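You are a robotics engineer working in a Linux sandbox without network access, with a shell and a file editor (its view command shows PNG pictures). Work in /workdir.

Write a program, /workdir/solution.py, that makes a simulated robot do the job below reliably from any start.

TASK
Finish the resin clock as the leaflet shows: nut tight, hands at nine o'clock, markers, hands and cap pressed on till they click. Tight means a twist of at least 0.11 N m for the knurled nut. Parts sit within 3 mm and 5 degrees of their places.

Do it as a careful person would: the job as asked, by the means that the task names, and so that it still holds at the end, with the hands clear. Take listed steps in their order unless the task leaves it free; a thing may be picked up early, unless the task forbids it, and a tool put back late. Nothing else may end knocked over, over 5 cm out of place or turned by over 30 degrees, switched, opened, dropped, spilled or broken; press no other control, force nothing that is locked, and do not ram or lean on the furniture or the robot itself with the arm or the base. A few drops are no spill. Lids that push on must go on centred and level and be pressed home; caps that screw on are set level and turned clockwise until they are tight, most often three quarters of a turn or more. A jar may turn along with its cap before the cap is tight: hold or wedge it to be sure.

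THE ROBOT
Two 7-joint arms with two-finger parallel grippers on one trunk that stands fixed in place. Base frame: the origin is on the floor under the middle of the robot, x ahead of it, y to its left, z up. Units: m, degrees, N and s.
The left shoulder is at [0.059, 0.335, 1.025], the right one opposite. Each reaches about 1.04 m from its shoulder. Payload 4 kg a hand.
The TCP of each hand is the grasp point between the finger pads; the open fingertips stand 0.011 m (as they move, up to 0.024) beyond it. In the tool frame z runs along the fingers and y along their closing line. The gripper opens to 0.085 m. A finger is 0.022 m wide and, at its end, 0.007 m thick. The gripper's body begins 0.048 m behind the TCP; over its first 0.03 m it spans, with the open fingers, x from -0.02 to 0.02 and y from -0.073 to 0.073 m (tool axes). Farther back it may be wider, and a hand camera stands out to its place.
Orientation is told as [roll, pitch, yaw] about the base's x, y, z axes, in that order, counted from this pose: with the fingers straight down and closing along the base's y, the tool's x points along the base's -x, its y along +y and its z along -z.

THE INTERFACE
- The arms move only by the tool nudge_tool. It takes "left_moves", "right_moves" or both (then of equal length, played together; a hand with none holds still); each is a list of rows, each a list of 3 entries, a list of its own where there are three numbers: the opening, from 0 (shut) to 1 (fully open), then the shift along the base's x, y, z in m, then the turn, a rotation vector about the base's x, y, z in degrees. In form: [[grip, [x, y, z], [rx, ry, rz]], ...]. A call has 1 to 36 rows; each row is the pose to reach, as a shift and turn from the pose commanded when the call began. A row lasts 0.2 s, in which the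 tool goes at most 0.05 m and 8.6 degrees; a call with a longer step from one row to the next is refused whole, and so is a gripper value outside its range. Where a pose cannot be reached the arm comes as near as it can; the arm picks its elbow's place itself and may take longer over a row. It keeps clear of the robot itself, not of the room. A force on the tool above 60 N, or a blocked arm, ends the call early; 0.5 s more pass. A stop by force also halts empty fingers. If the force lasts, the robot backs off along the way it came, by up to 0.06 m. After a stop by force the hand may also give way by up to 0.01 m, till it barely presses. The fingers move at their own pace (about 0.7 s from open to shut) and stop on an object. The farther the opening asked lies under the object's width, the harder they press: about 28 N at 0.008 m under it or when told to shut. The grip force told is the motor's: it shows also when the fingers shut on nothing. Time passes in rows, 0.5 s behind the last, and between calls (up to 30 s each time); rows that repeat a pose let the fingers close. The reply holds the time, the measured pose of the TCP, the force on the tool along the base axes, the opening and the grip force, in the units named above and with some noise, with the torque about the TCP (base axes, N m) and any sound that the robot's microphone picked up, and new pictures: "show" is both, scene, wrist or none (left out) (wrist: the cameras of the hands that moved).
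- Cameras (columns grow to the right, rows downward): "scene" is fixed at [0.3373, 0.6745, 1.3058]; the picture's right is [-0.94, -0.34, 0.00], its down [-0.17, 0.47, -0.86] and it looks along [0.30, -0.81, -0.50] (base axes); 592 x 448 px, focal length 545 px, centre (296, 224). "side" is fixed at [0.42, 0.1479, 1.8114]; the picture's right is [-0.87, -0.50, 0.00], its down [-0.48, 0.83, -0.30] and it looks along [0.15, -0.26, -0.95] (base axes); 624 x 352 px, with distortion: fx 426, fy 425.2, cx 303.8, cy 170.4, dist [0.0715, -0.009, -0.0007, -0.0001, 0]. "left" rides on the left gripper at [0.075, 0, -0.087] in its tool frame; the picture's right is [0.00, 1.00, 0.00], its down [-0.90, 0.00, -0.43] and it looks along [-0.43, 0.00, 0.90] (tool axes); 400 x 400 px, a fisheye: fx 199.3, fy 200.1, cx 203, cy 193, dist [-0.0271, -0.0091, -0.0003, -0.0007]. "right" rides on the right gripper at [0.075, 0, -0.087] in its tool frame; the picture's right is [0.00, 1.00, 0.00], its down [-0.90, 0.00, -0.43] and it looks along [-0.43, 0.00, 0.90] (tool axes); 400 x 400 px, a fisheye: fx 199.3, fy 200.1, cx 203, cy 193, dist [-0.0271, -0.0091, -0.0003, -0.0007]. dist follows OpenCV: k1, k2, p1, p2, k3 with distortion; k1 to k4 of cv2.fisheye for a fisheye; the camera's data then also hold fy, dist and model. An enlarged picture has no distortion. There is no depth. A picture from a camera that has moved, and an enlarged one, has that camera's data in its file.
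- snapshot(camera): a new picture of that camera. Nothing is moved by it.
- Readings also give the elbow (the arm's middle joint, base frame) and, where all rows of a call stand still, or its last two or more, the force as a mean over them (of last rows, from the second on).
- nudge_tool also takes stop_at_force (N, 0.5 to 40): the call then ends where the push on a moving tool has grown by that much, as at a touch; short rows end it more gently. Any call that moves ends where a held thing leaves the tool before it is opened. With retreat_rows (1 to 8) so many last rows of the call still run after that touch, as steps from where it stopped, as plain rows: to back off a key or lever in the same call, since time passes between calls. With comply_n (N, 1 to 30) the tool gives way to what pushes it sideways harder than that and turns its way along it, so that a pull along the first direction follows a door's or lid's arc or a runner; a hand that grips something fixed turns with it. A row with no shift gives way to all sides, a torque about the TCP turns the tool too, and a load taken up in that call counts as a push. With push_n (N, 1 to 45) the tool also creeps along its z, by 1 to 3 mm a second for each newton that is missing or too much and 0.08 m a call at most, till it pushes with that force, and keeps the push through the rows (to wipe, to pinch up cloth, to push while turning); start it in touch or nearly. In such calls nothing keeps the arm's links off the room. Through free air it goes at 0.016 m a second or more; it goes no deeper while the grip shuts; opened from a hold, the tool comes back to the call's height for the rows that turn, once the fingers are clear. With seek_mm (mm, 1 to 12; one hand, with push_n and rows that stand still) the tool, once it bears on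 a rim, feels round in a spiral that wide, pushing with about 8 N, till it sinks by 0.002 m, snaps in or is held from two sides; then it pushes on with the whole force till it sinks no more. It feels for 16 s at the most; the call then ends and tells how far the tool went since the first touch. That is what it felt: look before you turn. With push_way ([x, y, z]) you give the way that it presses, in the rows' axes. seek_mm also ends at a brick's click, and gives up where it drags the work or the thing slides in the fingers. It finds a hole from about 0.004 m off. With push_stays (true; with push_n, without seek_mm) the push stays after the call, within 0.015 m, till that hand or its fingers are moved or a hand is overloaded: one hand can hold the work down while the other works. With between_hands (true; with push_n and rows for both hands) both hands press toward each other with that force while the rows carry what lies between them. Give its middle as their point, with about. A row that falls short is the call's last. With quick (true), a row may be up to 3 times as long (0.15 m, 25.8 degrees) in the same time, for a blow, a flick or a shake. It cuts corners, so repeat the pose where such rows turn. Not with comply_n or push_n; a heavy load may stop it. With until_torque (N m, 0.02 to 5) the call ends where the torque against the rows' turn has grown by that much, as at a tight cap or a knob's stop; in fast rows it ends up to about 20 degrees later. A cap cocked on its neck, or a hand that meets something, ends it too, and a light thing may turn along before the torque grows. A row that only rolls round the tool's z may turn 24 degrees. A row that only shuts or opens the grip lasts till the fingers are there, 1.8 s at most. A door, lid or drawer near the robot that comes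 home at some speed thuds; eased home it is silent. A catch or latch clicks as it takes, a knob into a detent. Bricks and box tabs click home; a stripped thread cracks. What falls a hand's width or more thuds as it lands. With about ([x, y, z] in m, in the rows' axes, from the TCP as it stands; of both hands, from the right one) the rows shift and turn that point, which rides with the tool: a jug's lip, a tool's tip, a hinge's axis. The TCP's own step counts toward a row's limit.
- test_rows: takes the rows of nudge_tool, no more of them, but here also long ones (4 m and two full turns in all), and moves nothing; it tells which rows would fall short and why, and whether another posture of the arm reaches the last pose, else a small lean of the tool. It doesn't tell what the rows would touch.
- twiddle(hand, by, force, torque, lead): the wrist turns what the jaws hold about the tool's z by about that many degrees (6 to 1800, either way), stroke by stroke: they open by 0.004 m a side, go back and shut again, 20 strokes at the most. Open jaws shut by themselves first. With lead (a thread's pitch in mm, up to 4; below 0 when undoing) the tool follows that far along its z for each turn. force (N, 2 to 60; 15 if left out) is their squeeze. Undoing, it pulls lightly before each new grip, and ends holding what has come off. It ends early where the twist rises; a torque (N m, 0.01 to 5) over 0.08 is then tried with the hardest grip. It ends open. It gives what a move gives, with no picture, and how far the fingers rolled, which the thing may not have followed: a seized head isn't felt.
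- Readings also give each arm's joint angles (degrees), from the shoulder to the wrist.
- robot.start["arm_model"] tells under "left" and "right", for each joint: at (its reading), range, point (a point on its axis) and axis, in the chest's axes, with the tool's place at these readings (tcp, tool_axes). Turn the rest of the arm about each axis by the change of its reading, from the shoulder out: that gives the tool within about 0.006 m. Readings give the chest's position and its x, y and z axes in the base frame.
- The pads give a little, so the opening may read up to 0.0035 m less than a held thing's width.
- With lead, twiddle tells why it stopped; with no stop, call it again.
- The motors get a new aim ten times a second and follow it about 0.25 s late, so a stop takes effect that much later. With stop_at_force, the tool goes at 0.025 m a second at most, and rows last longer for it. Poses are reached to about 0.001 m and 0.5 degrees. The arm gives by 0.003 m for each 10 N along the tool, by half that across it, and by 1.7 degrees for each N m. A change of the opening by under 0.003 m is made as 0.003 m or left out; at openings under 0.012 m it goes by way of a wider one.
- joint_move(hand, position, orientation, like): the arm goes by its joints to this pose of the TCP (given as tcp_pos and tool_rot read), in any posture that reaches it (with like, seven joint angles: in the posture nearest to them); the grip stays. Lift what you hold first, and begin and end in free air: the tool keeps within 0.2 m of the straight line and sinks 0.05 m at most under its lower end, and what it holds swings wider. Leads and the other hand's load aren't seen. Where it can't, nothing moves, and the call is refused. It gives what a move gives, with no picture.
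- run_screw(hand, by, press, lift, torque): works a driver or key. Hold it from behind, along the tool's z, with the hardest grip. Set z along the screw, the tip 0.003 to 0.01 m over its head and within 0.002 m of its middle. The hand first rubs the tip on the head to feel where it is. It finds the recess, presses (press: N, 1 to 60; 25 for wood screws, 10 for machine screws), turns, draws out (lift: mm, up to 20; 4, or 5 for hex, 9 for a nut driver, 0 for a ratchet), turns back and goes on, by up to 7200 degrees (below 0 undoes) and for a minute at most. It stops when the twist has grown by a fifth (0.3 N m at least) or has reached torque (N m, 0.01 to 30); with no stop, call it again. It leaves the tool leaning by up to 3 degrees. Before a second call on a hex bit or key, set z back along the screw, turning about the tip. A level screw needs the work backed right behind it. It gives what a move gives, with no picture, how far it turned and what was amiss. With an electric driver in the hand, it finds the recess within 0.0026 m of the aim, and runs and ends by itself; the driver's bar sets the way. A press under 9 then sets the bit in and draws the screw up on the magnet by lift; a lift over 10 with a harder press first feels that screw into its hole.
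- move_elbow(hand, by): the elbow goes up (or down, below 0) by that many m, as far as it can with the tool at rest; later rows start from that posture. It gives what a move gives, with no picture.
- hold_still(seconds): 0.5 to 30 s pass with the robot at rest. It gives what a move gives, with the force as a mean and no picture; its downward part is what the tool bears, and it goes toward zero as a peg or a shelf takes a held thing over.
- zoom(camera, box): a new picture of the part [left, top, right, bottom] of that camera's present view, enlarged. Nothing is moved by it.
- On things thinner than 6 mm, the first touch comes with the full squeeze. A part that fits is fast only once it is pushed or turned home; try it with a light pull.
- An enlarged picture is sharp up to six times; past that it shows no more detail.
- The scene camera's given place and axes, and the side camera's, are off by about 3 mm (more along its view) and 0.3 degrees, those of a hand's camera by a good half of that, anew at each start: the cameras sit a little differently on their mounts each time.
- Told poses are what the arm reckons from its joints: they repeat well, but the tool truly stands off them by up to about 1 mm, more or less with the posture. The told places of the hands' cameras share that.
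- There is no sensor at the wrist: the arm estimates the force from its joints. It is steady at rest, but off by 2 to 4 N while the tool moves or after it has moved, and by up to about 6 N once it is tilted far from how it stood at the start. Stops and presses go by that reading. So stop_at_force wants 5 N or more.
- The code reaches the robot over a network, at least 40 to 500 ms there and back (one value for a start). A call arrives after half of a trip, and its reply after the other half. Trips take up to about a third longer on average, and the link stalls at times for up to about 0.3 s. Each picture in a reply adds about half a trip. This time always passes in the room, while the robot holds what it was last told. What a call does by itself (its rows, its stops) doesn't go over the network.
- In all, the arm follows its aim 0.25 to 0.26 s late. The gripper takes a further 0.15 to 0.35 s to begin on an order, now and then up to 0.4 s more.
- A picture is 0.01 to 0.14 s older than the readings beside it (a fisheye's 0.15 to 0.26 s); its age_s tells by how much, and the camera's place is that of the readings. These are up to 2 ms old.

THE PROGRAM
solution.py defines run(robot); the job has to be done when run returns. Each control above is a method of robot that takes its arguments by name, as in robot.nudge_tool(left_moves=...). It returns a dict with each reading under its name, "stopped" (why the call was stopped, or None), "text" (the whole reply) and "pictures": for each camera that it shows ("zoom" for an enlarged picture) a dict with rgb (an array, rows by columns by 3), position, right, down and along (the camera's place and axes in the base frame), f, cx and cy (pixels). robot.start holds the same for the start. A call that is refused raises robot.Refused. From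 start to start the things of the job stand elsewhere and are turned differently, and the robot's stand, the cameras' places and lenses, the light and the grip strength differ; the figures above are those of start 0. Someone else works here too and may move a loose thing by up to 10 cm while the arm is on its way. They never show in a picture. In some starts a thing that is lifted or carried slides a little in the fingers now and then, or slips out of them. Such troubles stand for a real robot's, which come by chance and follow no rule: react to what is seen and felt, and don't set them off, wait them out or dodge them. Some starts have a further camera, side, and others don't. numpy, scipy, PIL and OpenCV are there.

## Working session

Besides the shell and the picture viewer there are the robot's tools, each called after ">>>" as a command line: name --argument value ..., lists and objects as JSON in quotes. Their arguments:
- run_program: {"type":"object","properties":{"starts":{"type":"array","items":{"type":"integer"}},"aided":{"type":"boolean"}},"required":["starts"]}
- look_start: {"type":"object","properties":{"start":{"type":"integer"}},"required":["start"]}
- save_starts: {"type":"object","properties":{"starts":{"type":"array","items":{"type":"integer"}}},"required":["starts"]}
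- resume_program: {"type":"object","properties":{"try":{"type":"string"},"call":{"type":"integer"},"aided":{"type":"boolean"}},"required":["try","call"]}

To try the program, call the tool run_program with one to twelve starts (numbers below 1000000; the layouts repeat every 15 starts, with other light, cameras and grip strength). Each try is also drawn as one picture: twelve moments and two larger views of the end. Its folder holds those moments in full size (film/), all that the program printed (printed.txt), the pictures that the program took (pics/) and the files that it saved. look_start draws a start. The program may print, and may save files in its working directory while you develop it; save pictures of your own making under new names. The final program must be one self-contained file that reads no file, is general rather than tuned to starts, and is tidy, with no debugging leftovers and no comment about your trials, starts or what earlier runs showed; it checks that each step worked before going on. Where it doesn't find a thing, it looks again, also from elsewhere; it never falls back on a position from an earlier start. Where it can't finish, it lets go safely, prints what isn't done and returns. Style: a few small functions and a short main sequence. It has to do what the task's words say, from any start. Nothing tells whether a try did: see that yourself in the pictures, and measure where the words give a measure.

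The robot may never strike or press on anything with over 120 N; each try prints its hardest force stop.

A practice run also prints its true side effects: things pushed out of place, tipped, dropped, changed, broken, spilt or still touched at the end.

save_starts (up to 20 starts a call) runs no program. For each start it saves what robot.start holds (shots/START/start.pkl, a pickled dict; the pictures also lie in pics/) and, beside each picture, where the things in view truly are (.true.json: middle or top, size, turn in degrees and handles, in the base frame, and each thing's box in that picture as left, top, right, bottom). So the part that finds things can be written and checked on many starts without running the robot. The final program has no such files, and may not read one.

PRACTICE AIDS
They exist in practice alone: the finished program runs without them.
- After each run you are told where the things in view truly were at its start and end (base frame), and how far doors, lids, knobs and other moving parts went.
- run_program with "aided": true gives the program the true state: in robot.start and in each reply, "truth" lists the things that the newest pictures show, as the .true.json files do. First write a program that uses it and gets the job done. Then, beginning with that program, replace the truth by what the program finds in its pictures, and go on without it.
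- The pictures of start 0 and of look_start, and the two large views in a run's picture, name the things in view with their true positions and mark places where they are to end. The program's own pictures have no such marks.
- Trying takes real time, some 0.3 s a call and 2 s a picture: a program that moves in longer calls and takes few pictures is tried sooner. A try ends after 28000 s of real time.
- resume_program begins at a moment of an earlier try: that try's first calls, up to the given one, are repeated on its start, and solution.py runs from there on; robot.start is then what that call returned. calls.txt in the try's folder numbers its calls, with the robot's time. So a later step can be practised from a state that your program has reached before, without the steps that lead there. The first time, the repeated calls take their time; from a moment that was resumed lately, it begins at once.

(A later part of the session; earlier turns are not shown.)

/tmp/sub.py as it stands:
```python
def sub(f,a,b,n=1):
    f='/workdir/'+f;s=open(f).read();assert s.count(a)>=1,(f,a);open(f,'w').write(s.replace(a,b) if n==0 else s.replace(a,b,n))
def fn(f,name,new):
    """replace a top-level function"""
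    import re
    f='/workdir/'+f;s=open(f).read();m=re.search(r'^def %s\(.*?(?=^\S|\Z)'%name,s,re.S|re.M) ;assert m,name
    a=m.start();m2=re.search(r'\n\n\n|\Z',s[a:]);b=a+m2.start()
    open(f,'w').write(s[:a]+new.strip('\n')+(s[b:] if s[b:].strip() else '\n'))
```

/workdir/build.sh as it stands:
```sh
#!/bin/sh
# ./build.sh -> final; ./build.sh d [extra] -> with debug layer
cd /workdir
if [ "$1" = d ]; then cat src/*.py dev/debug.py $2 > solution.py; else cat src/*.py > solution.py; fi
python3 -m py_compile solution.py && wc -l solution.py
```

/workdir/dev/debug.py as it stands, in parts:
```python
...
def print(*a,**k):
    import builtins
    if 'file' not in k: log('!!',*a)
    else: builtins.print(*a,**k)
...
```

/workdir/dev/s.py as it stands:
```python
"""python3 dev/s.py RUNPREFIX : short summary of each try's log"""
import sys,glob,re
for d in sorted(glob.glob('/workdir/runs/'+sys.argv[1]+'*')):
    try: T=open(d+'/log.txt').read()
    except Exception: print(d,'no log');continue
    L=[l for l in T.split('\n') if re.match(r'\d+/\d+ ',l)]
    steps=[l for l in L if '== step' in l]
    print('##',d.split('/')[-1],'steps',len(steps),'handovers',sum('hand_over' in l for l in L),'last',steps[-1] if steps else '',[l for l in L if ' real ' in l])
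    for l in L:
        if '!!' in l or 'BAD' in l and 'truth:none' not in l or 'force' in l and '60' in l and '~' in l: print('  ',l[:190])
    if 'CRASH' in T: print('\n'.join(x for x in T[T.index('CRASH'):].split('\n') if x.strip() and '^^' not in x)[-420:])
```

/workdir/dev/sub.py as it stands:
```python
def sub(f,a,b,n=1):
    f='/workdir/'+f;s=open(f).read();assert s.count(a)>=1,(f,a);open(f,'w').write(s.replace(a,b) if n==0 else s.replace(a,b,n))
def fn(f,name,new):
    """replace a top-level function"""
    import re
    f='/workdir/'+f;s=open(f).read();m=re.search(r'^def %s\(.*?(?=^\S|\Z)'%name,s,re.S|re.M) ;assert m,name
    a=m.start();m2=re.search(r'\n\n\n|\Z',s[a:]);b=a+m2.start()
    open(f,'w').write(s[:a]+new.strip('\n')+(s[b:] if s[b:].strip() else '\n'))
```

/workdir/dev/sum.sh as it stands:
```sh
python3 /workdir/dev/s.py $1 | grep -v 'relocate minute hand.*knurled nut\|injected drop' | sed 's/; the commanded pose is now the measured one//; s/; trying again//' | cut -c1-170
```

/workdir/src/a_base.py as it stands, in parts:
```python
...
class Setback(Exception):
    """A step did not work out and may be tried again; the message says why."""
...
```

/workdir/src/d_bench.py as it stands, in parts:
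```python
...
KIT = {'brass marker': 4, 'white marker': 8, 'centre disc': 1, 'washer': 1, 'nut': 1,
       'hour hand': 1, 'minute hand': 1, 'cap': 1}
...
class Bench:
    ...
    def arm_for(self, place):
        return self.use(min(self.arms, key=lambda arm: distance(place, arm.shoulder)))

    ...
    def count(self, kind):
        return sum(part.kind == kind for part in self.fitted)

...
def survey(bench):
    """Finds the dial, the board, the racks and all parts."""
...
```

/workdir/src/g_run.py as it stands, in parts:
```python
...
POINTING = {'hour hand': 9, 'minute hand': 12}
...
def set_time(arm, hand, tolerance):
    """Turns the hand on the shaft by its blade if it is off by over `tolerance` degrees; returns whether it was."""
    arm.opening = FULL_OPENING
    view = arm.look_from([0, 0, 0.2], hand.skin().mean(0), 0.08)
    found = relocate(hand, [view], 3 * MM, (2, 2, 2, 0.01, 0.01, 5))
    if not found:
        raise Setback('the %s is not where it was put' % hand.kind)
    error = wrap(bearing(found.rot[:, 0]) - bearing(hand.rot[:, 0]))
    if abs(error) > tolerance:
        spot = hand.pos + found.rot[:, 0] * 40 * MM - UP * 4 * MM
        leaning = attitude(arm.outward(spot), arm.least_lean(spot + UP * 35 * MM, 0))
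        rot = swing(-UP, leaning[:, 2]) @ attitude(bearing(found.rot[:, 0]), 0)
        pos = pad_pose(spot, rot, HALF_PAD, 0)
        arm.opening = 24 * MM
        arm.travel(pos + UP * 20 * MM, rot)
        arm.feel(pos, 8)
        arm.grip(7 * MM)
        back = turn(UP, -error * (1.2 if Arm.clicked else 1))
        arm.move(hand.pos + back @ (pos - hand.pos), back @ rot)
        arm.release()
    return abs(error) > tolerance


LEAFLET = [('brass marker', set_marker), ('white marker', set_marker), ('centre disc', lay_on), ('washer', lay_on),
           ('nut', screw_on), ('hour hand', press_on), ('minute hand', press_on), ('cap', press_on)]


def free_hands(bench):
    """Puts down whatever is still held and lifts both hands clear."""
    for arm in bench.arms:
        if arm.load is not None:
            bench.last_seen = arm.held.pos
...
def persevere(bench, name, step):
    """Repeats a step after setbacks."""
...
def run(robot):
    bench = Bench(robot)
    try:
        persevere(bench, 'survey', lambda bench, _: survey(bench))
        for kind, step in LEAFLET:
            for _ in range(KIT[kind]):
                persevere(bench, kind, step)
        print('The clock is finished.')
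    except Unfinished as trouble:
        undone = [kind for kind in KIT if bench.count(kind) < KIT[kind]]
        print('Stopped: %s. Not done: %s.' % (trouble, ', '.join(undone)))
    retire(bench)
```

>>> run_program --starts '[212,213,214,215,216,217]'

```text
start 212: the program ran to its end; ended at 1565 s after 799 calls; force stops 0; side effects: none; picture: runs/045_start212/film.png
truly, at the start (base frame, m): centre disc middle [0.785, 0.08, 0.762], turned -90.0 degrees; brass washer middle [0.785, 0.15, 0.761], turned -90.0 degrees; brass marker middle [0.591, -0.491, 0.762], turned 67.0 degrees; brass marker middle [0.578, -0.441, 0.762], turned -34.0 degrees; brass marker middle [0.506, -0.368, 0.75], turned 167.0 degrees; brass marker middle [0.575, -0.325, 0.762], turned -131.0 degrees; white marker middle [0.695, 0.075, 0.765], turned -90.0 degrees; white marker middle [0.722, 0.145, 0.759], turned 170.0 degrees; white marker middle [0.695, 0.175, 0.765], turned -90.0 degrees; white marker middle [0.661, 0.284, 0.749], turned -40.0 degrees; white marker middle [0.584, 0.058, 0.759], turned -162.0 degrees; white marker middle [0.562, 0.115, 0.759], turned 155.0 degrees; white marker middle [0.63, 0.175, 0.765], turned -90.0 degrees; white marker middle [0.574, 0.295, 0.747], turned 129.0 degrees; knurled nut middle [0.745, 0.193, 0.756], turned 90.0 degrees; hour hand middle [0.705, -0.374, 0.763], turned 90.0 degrees
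truly, at the end (base frame, m): centre disc middle [0.73, -0.131, 0.776], turned -107.0 degrees; brass washer middle [0.731, -0.13, 0.78], turned -126.0 degrees; brass marker middle [0.622, -0.13, 0.776], turned 102.0 degrees; brass marker middle [0.838, -0.13, 0.776], turned -8.0 degrees; brass marker middle [0.73, -0.022, 0.776], turned -63.0 degrees; brass marker middle [0.73, -0.238, 0.776], turned -123.0 degrees; white marker middle [0.784, -0.036, 0.775], turned -95.0 degrees; white marker middle [0.824, -0.076, 0.775], turned 128.0 degrees; white marker middle [0.637, -0.076, 0.775], turned -112.0 degrees; white marker middle [0.637, -0.184, 0.775], turned 43.0 degrees; white marker middle [0.676, -0.223, 0.775], turned 76.0 degrees; white marker middle [0.824, -0.184, 0.775], turned 121.0 degrees; white marker middle [0.676, -0.036, 0.775], turned -106.0 degrees; white marker middle [0.784, -0.223, 0.775], turned -92.0 degrees; knurled nut middle [0.73, -0.13, 0.785], turned 51.0 degrees; hour hand middle [0.73, -0.108, 0.793], turned -89.0 degrees

start 213: the program ran to its end; ended at 1831 s after 877 calls; force stops 0; side effects: none; picture: runs/045_start213/film.png
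truly, at the start (base frame, m): centre disc middle [0.785, 0.23, 0.762], turned -90.0 degrees; brass washer middle [0.785, 0.3, 0.761], turned -90.0 degrees; brass marker middle [0.655, -0.402, 0.75], turned -29.0 degrees; brass marker middle [0.589, -0.351, 0.762], turned -151.0 degrees; brass marker middle [0.601, -0.237, 0.762], turned 92.0 degrees; brass marker middle [0.574, -0.148, 0.762], turned -21.0 degrees; white marker middle [0.695, 0.225, 0.765], turned -90.0 degrees; white marker middle [0.695, 0.275, 0.765], turned -90.0 degrees; white marker middle [0.737, 0.294, 0.759], turned -168.0 degrees; white marker middle [0.654, 0.431, 0.747], turned 46.0 degrees; white marker middle [0.536, 0.235, 0.749], turned 99.0 degrees; white marker middle [0.591, 0.258, 0.759], turned -52.0 degrees; white marker middle [0.564, 0.302, 0.759], turned -54.0 degrees; white marker middle [0.606, 0.398, 0.759], turned -102.0 degrees; knurled nut middle [0.789, 0.443, 0.744], turned 14.0 degrees; hour hand middle [0.705, -0.224, 0.763], turned 90.0 degrees
truly, at the end (base frame, m): centre disc middle [0.731, 0.02, 0.776], turned -105.0 degrees; brass washer middle [0.731, 0.02, 0.78], turned -118.0 degrees; brass marker middle [0.731, 0.128, 0.776], turned 66.0 degrees; brass marker middle [0.73, -0.088, 0.776], turned -129.0 degrees; brass marker middle [0.839, 0.02, 0.776], turned 118.0 degrees; brass marker middle [0.623, 0.02, 0.776], turned -10.0 degrees; white marker middle [0.824, 0.074, 0.775], turned -99.0 degrees; white marker middle [0.785, 0.114, 0.775], turned -102.0 degrees; white marker middle [0.637, -0.034, 0.775], turned 98.0 degrees; white marker middle [0.677, 0.114, 0.775], turned 46.0 degrees; white marker middle [0.637, 0.074, 0.775], turned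 12.0 degrees; white marker middle [0.824, -0.034, 0.775], turned 87.0 degrees; white marker middle [0.785, -0.073, 0.775], turned 85.0 degrees; white marker middle [0.677, -0.073, 0.775], turned 86.0 degrees; knurled nut middle [0.731, 0.02, 0.785], turned 141.0 degrees; hour hand middle [0.73, 0.042, 0.793], turned -89.0 degrees

start 214: the program ran to its end; ended at 1739 s after 923 calls; force stops 0; side effects: none; picture: runs/045_start214/film.png
truly, at the start (base frame, m): centre disc middle [0.785, 0.13, 0.762], turned -90.0 degrees; brass washer middle [0.785, 0.2, 0.761], turned -90.0 degrees; brass marker middle [0.533, -0.396, 0.75], turned 91.0 degrees; brass marker middle [0.582, -0.363, 0.762], turned -108.0 degrees; brass marker middle [0.568, -0.306, 0.762], turned -17.0 degrees; brass marker middle [0.655, -0.256, 0.762], turned 67.0 degrees; white marker middle [0.695, 0.125, 0.765], turned -90.0 degrees; white marker middle [0.721, 0.171, 0.759], turned -63.0 degrees; white marker middle [0.695, 0.225, 0.765], turned -90.0 degrees; white marker middle [0.725, 0.278, 0.759], turned 57.0 degrees; white marker middle [0.665, 0.091, 0.759], turned 31.0 degrees; white marker middle [0.542, 0.137, 0.749], turned -69.0 degrees; white marker middle [0.584, 0.204, 0.759], turned 8.0 degrees; white marker middle [0.598, 0.241, 0.759], turned -22.0 degrees; knurled nut middle [0.785, 0.265, 0.756], turned -90.0 degrees; hour hand middle [0.705, -0.324, 0.763], turned 90.0 degrees
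truly, at the end (base frame, m): centre disc middle [0.731, -0.08, 0.776], turned -104.0 degrees; brass washer middle [0.731, -0.08, 0.78], turned -122.0 degrees; brass marker middle [0.731, 0.028, 0.776], turned 55.0 degrees; brass marker middle [0.839, -0.08, 0.776], turned -86.0 degrees; brass marker middle [0.731, -0.188, 0.776], turned -8.0 degrees; brass marker middle [0.623, -0.08, 0.776], turned 84.0 degrees; white marker middle [0.677, 0.014, 0.775], turned -99.0 degrees; white marker middle [0.637, -0.026, 0.775], turned 130.0 degrees; white marker middle [0.785, 0.014, 0.775], turned -104.0 degrees; white marker middle [0.637, -0.134, 0.775], turned 120.0 degrees; white marker middle [0.677, -0.173, 0.775], turned 116.0 degrees; white marker middle [0.824, -0.026, 0.775], turned 180.0 degrees; white marker middle [0.824, -0.134, 0.775], turned 96.0 degrees; white marker middle [0.785, -0.173, 0.775], turned 113.0 degrees; knurled nut middle [0.731, -0.08, 0.785], turned -131.0 degrees; hour hand middle [0.73, -0.058, 0.793], turned -89.0 degrees

start 215: the program ran to its end; ended at 1891 s after 906 calls; force stops 0; side effects: none; picture: runs/045_start215/film.png
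truly, at the start (base frame, m): centre disc middle [0.785, 0.13, 0.762], turned -90.0 degrees; brass washer middle [0.785, 0.2, 0.761], turned -90.0 degrees; brass marker middle [0.563, -0.498, 0.75], turned -176.0 degrees; brass marker middle [0.653, -0.383, 0.762], turned -170.0 degrees; brass marker middle [0.604, -0.277, 0.762], turned 83.0 degrees; brass marker middle [0.531, -0.239, 0.75], turned -135.0 degrees; white marker middle [0.695, 0.125, 0.765], turned -90.0 degrees; white marker middle [0.695, 0.175, 0.765], turned -90.0 degrees; white marker middle [0.749, 0.242, 0.759], turned 2.0 degrees; white marker middle [0.759, 0.305, 0.759], turned 101.0 degrees; white marker middle [0.572, 0.128, 0.759], turned -66.0 degrees; white marker middle [0.592, 0.194, 0.759], turned -117.0 degrees; white marker middle [0.66, 0.24, 0.759], turned 0.0 degrees; white marker middle [0.61, 0.345, 0.749], turned -24.0 degrees; knurled nut middle [0.751, 0.39, 0.744], turned 20.0 degrees; hour hand middle [0.705, -0.324, 0.763], turned 90.0 degrees
truly, at the end (base frame, m): centre disc middle [0.731, -0.08, 0.776], turned -103.0 degrees; brass washer middle [0.731, -0.08, 0.78], turned -121.0 degrees; brass marker middle [0.731, 0.028, 0.776], turned -88.0 degrees; brass marker middle [0.623, -0.08, 0.776], turned -145.0 degrees; brass marker middle [0.839, -0.08, 0.776], turned 100.0 degrees; brass marker middle [0.731, -0.188, 0.776], turned -124.0 degrees; white marker middle [0.677, 0.014, 0.775], turned -100.0 degrees; white marker middle [0.785, 0.014, 0.775], turned -101.0 degrees; white marker middle [0.824, -0.134, 0.775], turned 124.0 degrees; white marker middle [0.677, -0.173, 0.775], turned -43.0 degrees; white marker middle [0.785, -0.173, 0.775], turned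 74.0 degrees; white marker middle [0.637, -0.134, 0.775], turned 68.0 degrees; white marker middle [0.637, -0.026, 0.775], turned -59.0 degrees; white marker middle [0.824, -0.026, 0.775], turned 163.0 degrees; knurled nut middle [0.731, -0.08, 0.785], turned -33.0 degrees; hour hand middle [0.73, -0.058, 0.793], turned -89.0 degrees

start 216: the program ran to its end; ended at 1709 s after 882 calls; force stops 0; side effects: none; picture: runs/045_start216/film.png
truly, at the start (base frame, m): centre disc middle [0.785, 0.03, 0.762], turned -90.0 degrees; brass washer middle [0.785, 0.1, 0.761], turned -90.0 degrees; brass marker middle [0.56, -0.548, 0.762], turned -132.0 degrees; brass marker middle [0.573, -0.503, 0.762], turned 175.0 degrees; brass marker middle [0.557, -0.431, 0.762], turned -110.0 degrees; brass marker middle [0.568, -0.309, 0.762], turned 61.0 degrees; white marker middle [0.695, 0.025, 0.765], turned -90.0 degrees; white marker middle [0.673, 0.063, 0.759], turned 98.0 degrees; white marker middle [0.665, 0.122, 0.759], turned -61.0 degrees; white marker middle [0.695, 0.175, 0.765], turned -90.0 degrees; white marker middle [0.535, -0.044, 0.749], turned -102.0 degrees; white marker middle [0.656, 0.04, 0.759], turned -69.0 degrees; white marker middle [0.604, 0.113, 0.759], turned -94.0 degrees; white marker middle [0.58, 0.203, 0.759], turned 100.0 degrees; knurled nut middle [0.757, 0.196, 0.756], turned -159.0 degrees; hour hand middle [0.705, -0.424, 0.763], turned 90.0 degrees
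truly, at the end (base frame, m): centre disc middle [0.731, -0.179, 0.776], turned -107.0 degrees; brass washer middle [0.731, -0.18, 0.78], turned -132.0 degrees; brass marker middle [0.731, -0.072, 0.776], turned -88.0 degrees; brass marker middle [0.623, -0.18, 0.776], turned -152.0 degrees; brass marker middle [0.731, -0.288, 0.776], turned -95.0 degrees; brass marker middle [0.839, -0.18, 0.776], turned 70.0 degrees; white marker middle [0.637, -0.126, 0.775], turned -103.0 degrees; white marker middle [0.824, -0.126, 0.775], turned 168.0 degrees; white marker middle [0.677, -0.273, 0.775], turned 85.0 degrees; white marker middle [0.677, -0.086, 0.775], turned -110.0 degrees; white marker middle [0.785, -0.086, 0.775], turned -48.0 degrees; white marker middle [0.637, -0.234, 0.775], turned -129.0 degrees; white marker middle [0.824, -0.234, 0.775], turned 83.0 degrees; white marker middle [0.785, -0.273, 0.775], turned 101.0 degrees; knurled nut middle [0.731, -0.18, 0.785], turned 156.0 degrees; hour hand middle [0.73, -0.158, 0.793], turned -89.0 degrees

start 217: the program ran to its end; ended at 1760 s after 906 calls; force stops 0; side effects: none; picture: runs/045_start217/film.png
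truly, at the start (base frame, m): centre disc middle [0.785, 0.03, 0.762], turned -90.0 degrees; brass washer middle [0.785, 0.1, 0.761], turned -90.0 degrees; brass marker middle [0.58, -0.627, 0.75], turned -48.0 degrees; brass marker middle [0.586, -0.482, 0.762], turned 120.0 degrees; brass marker middle [0.515, -0.425, 0.75], turned 8.0 degrees; brass marker middle [0.507, -0.358, 0.75], turned -83.0 degrees; white marker middle [0.695, 0.025, 0.765], turned -90.0 degrees; white marker middle [0.661, 0.046, 0.759], turned 112.0 degrees; white marker middle [0.739, 0.113, 0.759], turned -136.0 degrees; white marker middle [0.73, 0.17, 0.759], turned -26.0 degrees; white marker middle [0.615, -0.025, 0.759], turned 8.0 degrees; white marker middle [0.63, 0.075, 0.765], turned -90.0 degrees; white marker middle [0.556, 0.114, 0.759], turned -71.0 degrees; white marker middle [0.563, 0.177, 0.759], turned -9.0 degrees; knurled nut middle [0.78, 0.214, 0.756], turned 154.0 degrees; hour hand middle [0.705, -0.424, 0.763], turned 90.0 degrees
truly, at the end (base frame, m): centre disc middle [0.73, -0.181, 0.776], turned -108.0 degrees; brass washer middle [0.731, -0.18, 0.78], turned -131.0 degrees; brass marker middle [0.839, -0.18, 0.776], turned 147.0 degrees; brass marker middle [0.731, -0.288, 0.776], turned 140.0 degrees; brass marker middle [0.623, -0.18, 0.776], turned -142.0 degrees; brass marker middle [0.731, -0.072, 0.776], turned -58.0 degrees; white marker middle [0.637, -0.126, 0.775], turned -103.0 degrees; white marker middle [0.637, -0.234, 0.775], turned -115.0 degrees; white marker middle [0.677, -0.274, 0.775], turned -164.0 degrees; white marker middle [0.824, -0.126, 0.775], turned -140.0 degrees; white marker middle [0.785, -0.087, 0.775],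 turned -100.0 degrees; white marker middle [0.677, -0.087, 0.775], turned -100.0 degrees; white marker middle [0.824, -0.234, 0.775], turned 73.0 degrees; white marker middle [0.785, -0.274, 0.775], turned 67.0 degrees; knurled nut middle [0.731, -0.18, 0.785], turned 113.0 degrees; hour hand middle [0.731, -0.158, 0.793], turned -90.0 degrees
```

```bash
cd /workdir; sh dev/sum.sh 045; ls runs/045_start212 runs/045_start212/film; python3 -c "
from PIL import Image
print(Image.open('runs/045_start212/film.png').size)
import glob
for f in sorted(glob.glob('runs/045_start212/film/*')): print(f,Image.open(f).size)"
```

```text
## 045_start212 steps 18 handovers 6 last 769/1517 == step cap 1 ['799/1565 real 2261 s, cpu 100, rss 318']
   258/442 !! brass marker: the brass marker has moved
   798/1561 !! The clock is finished.
## 045_start213 steps 18 handovers 7 last 846/1775 == step cap 1 ['877/1831 real 2433 s, cpu 94, rss 317']
   875/1825 !! The clock is finished.
## 045_start214 steps 18 handovers 7 last 830/1579 == step cap 1 ['923/1738 real 2365 s, cpu 115, rss 317']
   256/416 !! brass marker: the brass marker has moved
   922/1735 !! The clock is finished.
## 045_start215 steps 18 handovers 9 last 875/1837 == step cap 1 ['906/1891 real 2475 s, cpu 113, rss 317']
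   442/817 !! white marker: stopped in row 7 (left hand): the held thing left the tool
   528/987 !! white marker: stopped in row 5 (left hand): the held thing left the tool
   668/1263 !! white marker: stopped in row 7 (left hand): the held thing left the tool
   904/1886 !! The clock is finished.
## 045_start216 steps 18 handovers 6 last 852/1662 == step cap 1 ['882/1709 real 2371 s, cpu 120, rss 312']
   487/830 !! white marker: stopped in row 6 (left hand): the held thing left the tool
   881/1706 !! The clock is finished.
## 045_start217 steps 18 handovers 9 last 876/1714 == step cap 1 ['906/1760 real 2416 s, cpu 106, rss 309']
   905/1757 !! The clock is finished.
runs/045_start212:
calls.txt
film
film.png
joints.txt
log.txt
pics
printed.txt
solution.py
states.pkl
views.pkl

runs/045_start212/film:
00_0s.png
01_52s.png
02_92s.png
03_157s.png
04_252s.png
05_351s.png
06_551s.png
07_719s.png
08_888s.png
09_1095s.png
10_1326s.png
11_1565s.png
(1280, 1000)
runs/045_start212/film/00_0s.png (640, 400)
runs/045_start212/film/01_52s.png (640, 400)
runs/045_start212/film/02_92s.png (640, 400)
runs/045_start212/film/03_157s.png (640, 400)
runs/045_start212/film/04_252s.png (640, 400)
runs/045_start212/film/05_351s.png (640, 400)
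runs/045_start212/film/06_551s.png (640, 400)
runs/045_start212/film/07_719s.png (640, 400)
runs/045_start212/film/08_888s.png (640, 400)
runs/045_start212/film/09_1095s.png (640, 400)
runs/045_start212/film/10_1326s.png (640, 400)
runs/045_start212/film/11_1565s.png (640, 400)
```

View /workdir/runs/045_start214/film.png

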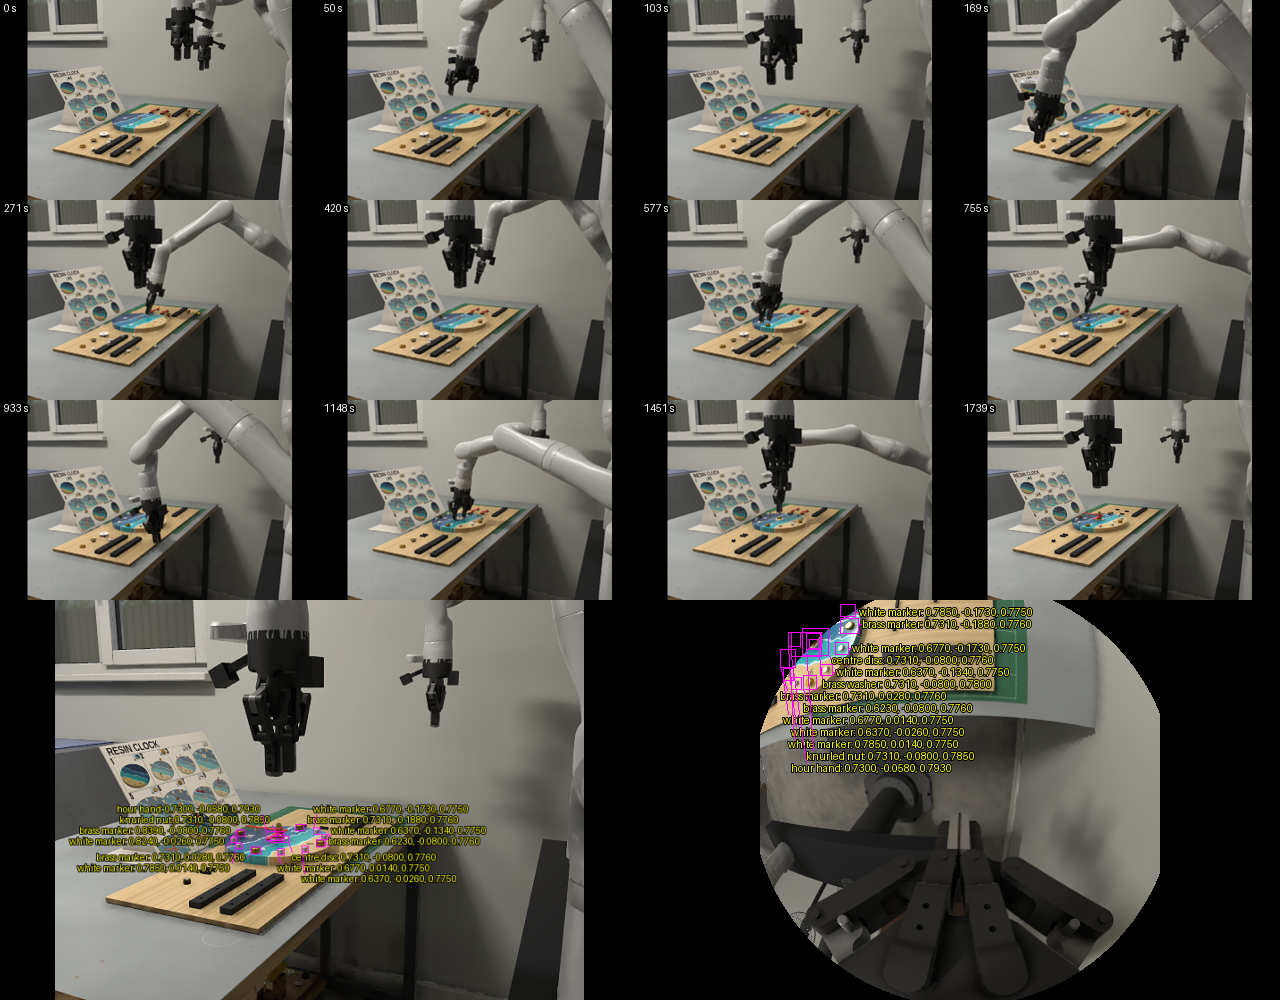

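```bash
cd /workdir; sed -n '/== step cap/,$p' runs/045_start214/log.txt | cut -c1-190; for s in 212 213 214 215 216 217; do echo == $s; sed -n '/== step hour/,$p' runs/045_start$s/log.txt | grep "press\|relocate .* hand.*yaw\|heard" | cut -c1-110 | sed 's/truth.*//' | tail -14; done
```

```text
830/1579 == step cap 1
830/1579 drag right cap [ 880.1 -286.0  746.5]L-5/t90 m0.67 facing 0 lean 30
837/1593 dial now [729.3 -80.2 773.3] yaw -0.1 seen m0.80 [730.5 -79.4 773.3] yaw -0.1
837/1593 take_stock 0.09 missing ['cap']
843/1601 identify [ 896.2 -286.4] cap [ 896.5 -286.4  750.2]D m0.76 truth:none
843/1601 stock done; missing []
843/1601 pick right cap [ 896.5 -286.4  750.2]D m0.76 twist -8 lean 30 open 22 rough 
846/1606   relocate cap [ 896.1 -286.3  750.2]D m0.89 shift [-0.3  0.2 -0.0] turn 0.0 truth:none
849/1611   take right off [-0.2  0.5  0.2] w13.9 F [ 0.5 -1.8 -0.7]
849/1611 put_down right
860/1633 identify [ 629.3 -230.2] cap [ 630.1 -226.4  761.6]D m0.80 truth:none
860/1633 pick right cap [ 630.1 -226.4  761.6]D m0.80 twist -135 lean -20 open 22 rough 
863/1640   relocate cap [ 630.6 -225.6  761.6]D m0.77 shift [0.5 0.8 0.0] turn 0.0 truth:none
866/1645   take right off [ 0.2 -0.4  0.1] w13.9 F [-0.6 -1.5 -0.6]
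866/1645 put_down right
877/1665 identify [ 629.3 -230.2] cap [ 621.7 -232.7  759.0]L11/t89 m0.69 truth:none
877/1665 identify LEAN [ 629.3 -230.2] cap [ 621.6 -232.6  759.1]L11/t88 m0.64 truth:none
877/1665 pick right cap [ 621.7 -232.7  759.0]L11/t89 m0.69 twist 1 lean -20 open 22 rough 
880/1671   relocate cap [ 621.5 -232.5  759.0]L11/t89 m0.92 shift [-0.2  0.2 -0.0] turn 0.1 truth:none
883/1677   take right off [ 0.6  0.3 -0.1] w13.5 F [ 0.5 -0.5 -1.4]
883/1677 put_down right
893/1693 identify [ 629.3 -230.2] cap [ 627.4 -231.2  752.6]U m0.80 truth:none
893/1693 pick right cap [ 627.4 -231.2  752.6]U m0.80 twist -30 lean 15 open 24 rise 1.0 
896/1697   relocate cap [ 627.3 -231.2  752.6]U m0.91 shift [-0.1 -0.0 -0.0] turn 0.0 truth:none
899/1703   take right off [ 0.2 -0.2  0.1] w13.9 F [ 0.5 -2.3 -0.4]
905/1712   gauge [-0.0 -0.0 -1.5]
908/1715   seat [730.2 -79.9 773.3] shift [ 0.8  0.4 -0.0] m0.67
909/1715   relocate cap [ 714.9 -113.4  817.5]U m0.75 shift [-0.6 -0.3 -0.1] turn 0.9 truth:none
913/1721   mate tries 1 at [0.0 0.1 0.2] lean 16
914/1722     ~ nudge_tool heard: snap
922/1735   press 26 excess -0.1 clicked
922/1735 !! The clock is finished.
923/1738 real 2365 s, cpu 115, rss 317
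== 212
712/1421   relocate hour hand [ 704.9 -352.8  760.9]U m0.70 yaw-90.0 shift [ 0.4 -0.4  0.1] turn 0.0 
720/1437   relocate hour hand [ 754.6 -154.2  818.4]U m0.59 yaw89.6 shift [-0.1  0.9  0.1] turn 1.8 
729/1453   relocate hour hand [ 730.1 -131.1  794.8]U m0.68 yaw90.8 shift [-0.6 -0.5  5.7] turn 0.0 
735/1464     ~ nudge_tool heard: snap
737/1466   press 26 excess 0.5 clicked
740/1469   relocate hour hand [ 730.3 -130.6  793.7]U m0.69 yaw90.7 shift [-0.4 -0.1  4.6] turn 0.0 
743/1476   relocate minute hand [ 770.2 -352.0  760.5]U m0.80 yaw-90.1 shift [ 0.7  0.3 -0.0] turn 0.0 
750/1487   relocate minute hand [ 706.2 -154.6  817.4]U m0.50 yaw-0.2 shift [ 1.2  0.1 -0.1] turn 0.8 
759/1502   relocate minute hand [ 730.3 -130.8  797.3]U m0.63 yaw0.7 shift [-0.2 -0.1  0.7] turn 0.0 
764/1512     ~ nudge_tool heard: snap
766/1514   press 26 excess 0.1 clicked
769/1517   relocate minute hand [ 730.5 -130.8  800.2]U m0.67 yaw0.1 shift [-0.0 -0.0  3.6] turn 0.0 
789/1547     ~ nudge_tool heard: snap
798/1561   press 26 excess 0.3 clicked
== 213
791/1676   relocate hour hand [756.1  -3.0 817.7]U m0.62 yaw89.2 shift [-0.0  0.5  0.1] turn 1.6 
800/1694   relocate hour hand [730.2  20.1 794.1]U m0.62 yaw90.6 shift [-0.5 -0.2  4.8] turn 0.0 
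808/1709   press 26 excess 1.3 
813/1718     ~ nudge_tool heard: snap
815/1721   press 33 excess 0.6 clicked
818/1724   relocate hour hand [730.2  20.1 793.1]U m0.67 yaw91.1 shift [-0.5 -0.2  3.9] turn 0.0 
821/1731   relocate minute hand [ 770.4 -201.8  760.2]U m0.75 yaw-89.9 shift [ 0.7 -0.6 -0.1] turn 0.0 
828/1744   relocate minute hand [714.5 -11.5 818.4]U m0.53 yaw-0.7 shift [0.7 0.3 0.1] turn 2.4 
837/1759   relocate minute hand [730.2  19.8 796.5]U m0.63 yaw-0.3 shift [-0.5 -0.4 -0.2] turn 0.0 
842/1770     ~ nudge_tool heard: snap
844/1773   press 26 excess 0.3 clicked
846/1775   relocate minute hand [730.5  20.0 799.7]U m0.65 yaw0.6 shift [-0.2 -0.2  3.0] turn 0.0 
867/1810     ~ nudge_tool heard: snap
875/1825   press 26 excess 0.0 clicked
== 214
761/1470   relocate hour hand [ 704.9 -301.8  759.6]U m0.66 yaw-90.2 shift [ 0.2 -0.1  0.1] turn 0.0 
769/1484   relocate hour hand [ 754.1 -103.8  817.9]U m0.56 yaw89.1 shift [-0.1  0.8  0.1] turn 0.7 
778/1499   relocate hour hand [730.5 -79.2 794.7]U m0.69 yaw90.9 shift [0.1 0.5 5.9] turn 0.0 
784/1510     ~ nudge_tool heard: snap
786/1513   press 26 excess 0.3 clicked
789/1516   relocate hour hand [730.0 -79.5 794.0]U m0.69 yaw90.8 shift [-0.4  0.2  5.1] turn 0.0 
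792/1522   relocate minute hand [ 770.2 -300.7  760.3]U m0.77 yaw-90.2 shift [ 0.7  1.1 -0.0] turn 0.0 
799/1533   relocate minute hand [ 708.2 -107.9  817.7]U m0.50 yaw0.0 shift [ 0.8 -0.0 -0.0] turn 0.1 
816/1558     ~ nudge_tool heard: snap
820/1564   relocate minute hand [730.8 -79.8 801.3]U m0.69 yaw-1.3 shift [ 0.5 -0.4  5.0] turn 0.0 
827/1576   press 26 excess 0.0 clicked
830/1579   relocate minute hand [730.8 -80.0 800.8]U m0.69 yaw-1.3 shift [ 0.6 -0.6  4.5] turn 0.0 
914/1722     ~ nudge_tool heard: snap
922/1735   press 26 excess -0.1 clicked
== 215
818/1733   relocate hour hand [ 706.0 -301.1  760.7]U m0.70 yaw-90.0 shift [0.4 0.1 0.1] turn 0.0 
826/1749   relocate hour hand [ 755.7 -103.4  819.3]U m0.63 yaw89.2 shift [-0.1  0.9  0.1] turn 2.2 
835/1766   relocate hour hand [731.2 -78.6 794.7]U m0.68 yaw91.2 shift [0.0 0.5 5.2] turn 0.0 
841/1778     ~ nudge_tool heard: snap
843/1781   press 26 excess 0.3 clicked
846/1785   relocate hour hand [731.0 -78.7 793.8]U m0.70 yaw91.1 shift [-0.2  0.4  4.4] turn 0.0 
849/1792   relocate minute hand [ 771.1 -300.7  760.7]U m0.82 yaw-90.1 shift [ 0.5 -0.4 -0.0] turn 0.0 
856/1804   relocate minute hand [ 709.2 -105.2  818.4]U m0.59 yaw-0.4 shift [ 1.1  0.0 -0.1] turn 0.7 
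861/1814     ~ nudge_tool heard: snap
865/1820   relocate minute hand [731.3 -78.6 800.7]U m0.69 yaw-0.3 shift [-0.2  0.4  3.8] turn 0.0 
872/1834   press 26 excess 0.3 clicked
875/1837   relocate minute hand [731.4 -78.9 800.3]U m0.71 yaw-0.4 shift [-0.1  0.1  3.4] turn 0.0 
895/1870     ~ nudge_tool heard: snap
904/1886   press 26 excess 0.3 clicked
== 216
796/1569   relocate hour hand [ 705.5 -402.7  760.7]U m0.71 yaw-90.0 shift [ 1.1 -0.6  0.1] turn 0.0 
804/1584   relocate hour hand [ 754.6 -204.2  818.6]U m0.62 yaw94.3 shift [-0.1  0.1  0.1] turn 0.7 
813/1600   relocate hour hand [ 730.4 -180.4  794.0]U m0.67 yaw90.8 shift [-0.7  0.0  4.5] turn 0.0 
819/1611     ~ nudge_tool heard: snap
821/1614   press 26 excess 0.2 clicked
824/1617   relocate hour hand [ 730.4 -180.0  793.3]U m0.70 yaw91.0 shift [-0.7  0.5  3.8] turn 0.0 
827/1623   relocate minute hand [ 770.5 -402.1  760.4]U m0.82 yaw-90.0 shift [ 0.7 -0.1 -0.1] turn 0.0 
834/1635   relocate minute hand [ 706.7 -205.4  818.4]U m0.61 yaw-0.6 shift [ 1.0 -0.1 -0.1] turn 0.5 
843/1649   relocate minute hand [ 730.3 -180.4  797.3]U m0.65 yaw1.4 shift [-1.0  0.2  0.3] turn 0.0 
848/1658     ~ nudge_tool heard: snap
850/1661   press 26 excess 0.4 clicked
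852/1662   relocate minute hand [ 730.8 -180.4  799.8]U m0.71 yaw1.4 shift [-0.5  0.3  2.8] turn 0.0 
873/1693     ~ nudge_tool heard: snap
881/1706   press 26 excess 0.0 clicked
== 217
819/1622   relocate hour hand [ 705.0 -401.7  760.7]U m0.72 yaw-90.0 shift [ 0.7 -0.4  0.1] turn 0.0 
827/1637   relocate hour hand [ 755.2 -203.1  818.5]U m0.62 yaw89.2 shift [-0.1  0.9  0.1] turn 1.5 
832/1645     ~ nudge_tool heard: snap
836/1652   relocate hour hand [ 729.9 -179.9  792.5]U m0.70 yaw90.4 shift [-0.6 -0.4  2.9] turn 0.0 
844/1665   press 26 excess 0.4 clicked
847/1668   relocate hour hand [ 729.9 -179.9  793.2]U m0.69 yaw90.4 shift [-0.5 -0.4  3.6] turn 0.0 
850/1674   relocate minute hand [ 770.5 -401.0  760.9]U m0.80 yaw-90.1 shift [ 1.3  0.4 -0.0] turn 0.0 
857/1685   relocate minute hand [ 706.3 -205.5  819.0]U m0.54 yaw-1.0 shift [ 1.2  0.0 -0.1] turn 0.8 
866/1698   relocate minute hand [ 730.2 -180.3  798.4]U m0.67 yaw0.2 shift [-0.5 -0.2  1.4] turn 0.0 
871/1708     ~ nudge_tool heard: snap
873/1710   press 26 excess 0.2 clicked
876/1714   relocate minute hand [ 730.3 -180.1  799.9]U m0.67 yaw0.3 shift [-0.4 -0.0  2.8] turn 0.0 
897/1744     ~ nudge_tool heard: snap
905/1757   press 26 excess -0.1 clicked
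```

```bash
cd /workdir; python3 - <<'E'
exec(open('/workdir/dev/sub.py').read())
sub('src/g_run.py',"""    return abs(error) > tolerance


""","""    return abs(error) > tolerance


def check_time(bench, _):
    \"\"\"Looks at the finished clock and corrects a hand that has been nudged since it was set.\"\"\"
    for hand in bench.fitted:
        if hand.kind in POINTING and set_time(bench.arm_for(bench.dial), hand, 4):
            raise Setback('the %s had been nudged' % hand.kind)


""")
sub('src/g_run.py',"""        print('The clock is finished.')
""","""        persevere(bench, 'time check', check_time)
        print('The clock is finished.')
""")
sub('src/g_run.py',"""        undone = [kind for kind in KIT if bench.count(kind) < KIT[kind]]
""","""        undone = [kind for kind in KIT if bench.count(kind) < KIT[kind]] + ['time check']
""")
sub('src/g_run.py',"persevere(bench, 'survey', lambda bench, _: survey(bench))","persevere(bench, 'survey', lambda bench, _: survey(bench))")
E
./build.sh d; tail -22 src/g_run.py
```

```text
1827 solution.py
        try:
            free_hands(bench)
            for arm in bench.arms:
                arm.park()
            return
        except (Setback, bench.robot.Refused, ValueError) as trouble:
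            print('Clearing the hands: %s' % trouble)


def run(robot):
    bench = Bench(robot)
    try:
        persevere(bench, 'survey', lambda bench, _: survey(bench))
        for kind, step in LEAFLET:
            for _ in range(KIT[kind]):
                persevere(bench, kind, step)
        persevere(bench, 'time check', check_time)
        print('The clock is finished.')
    except Unfinished as trouble:
        undone = [kind for kind in KIT if bench.count(kind) < KIT[kind]] + ['time check']
        print('Stopped: %s. Not done: %s.' % (trouble, ', '.join(undone)))
    retire(bench)
```

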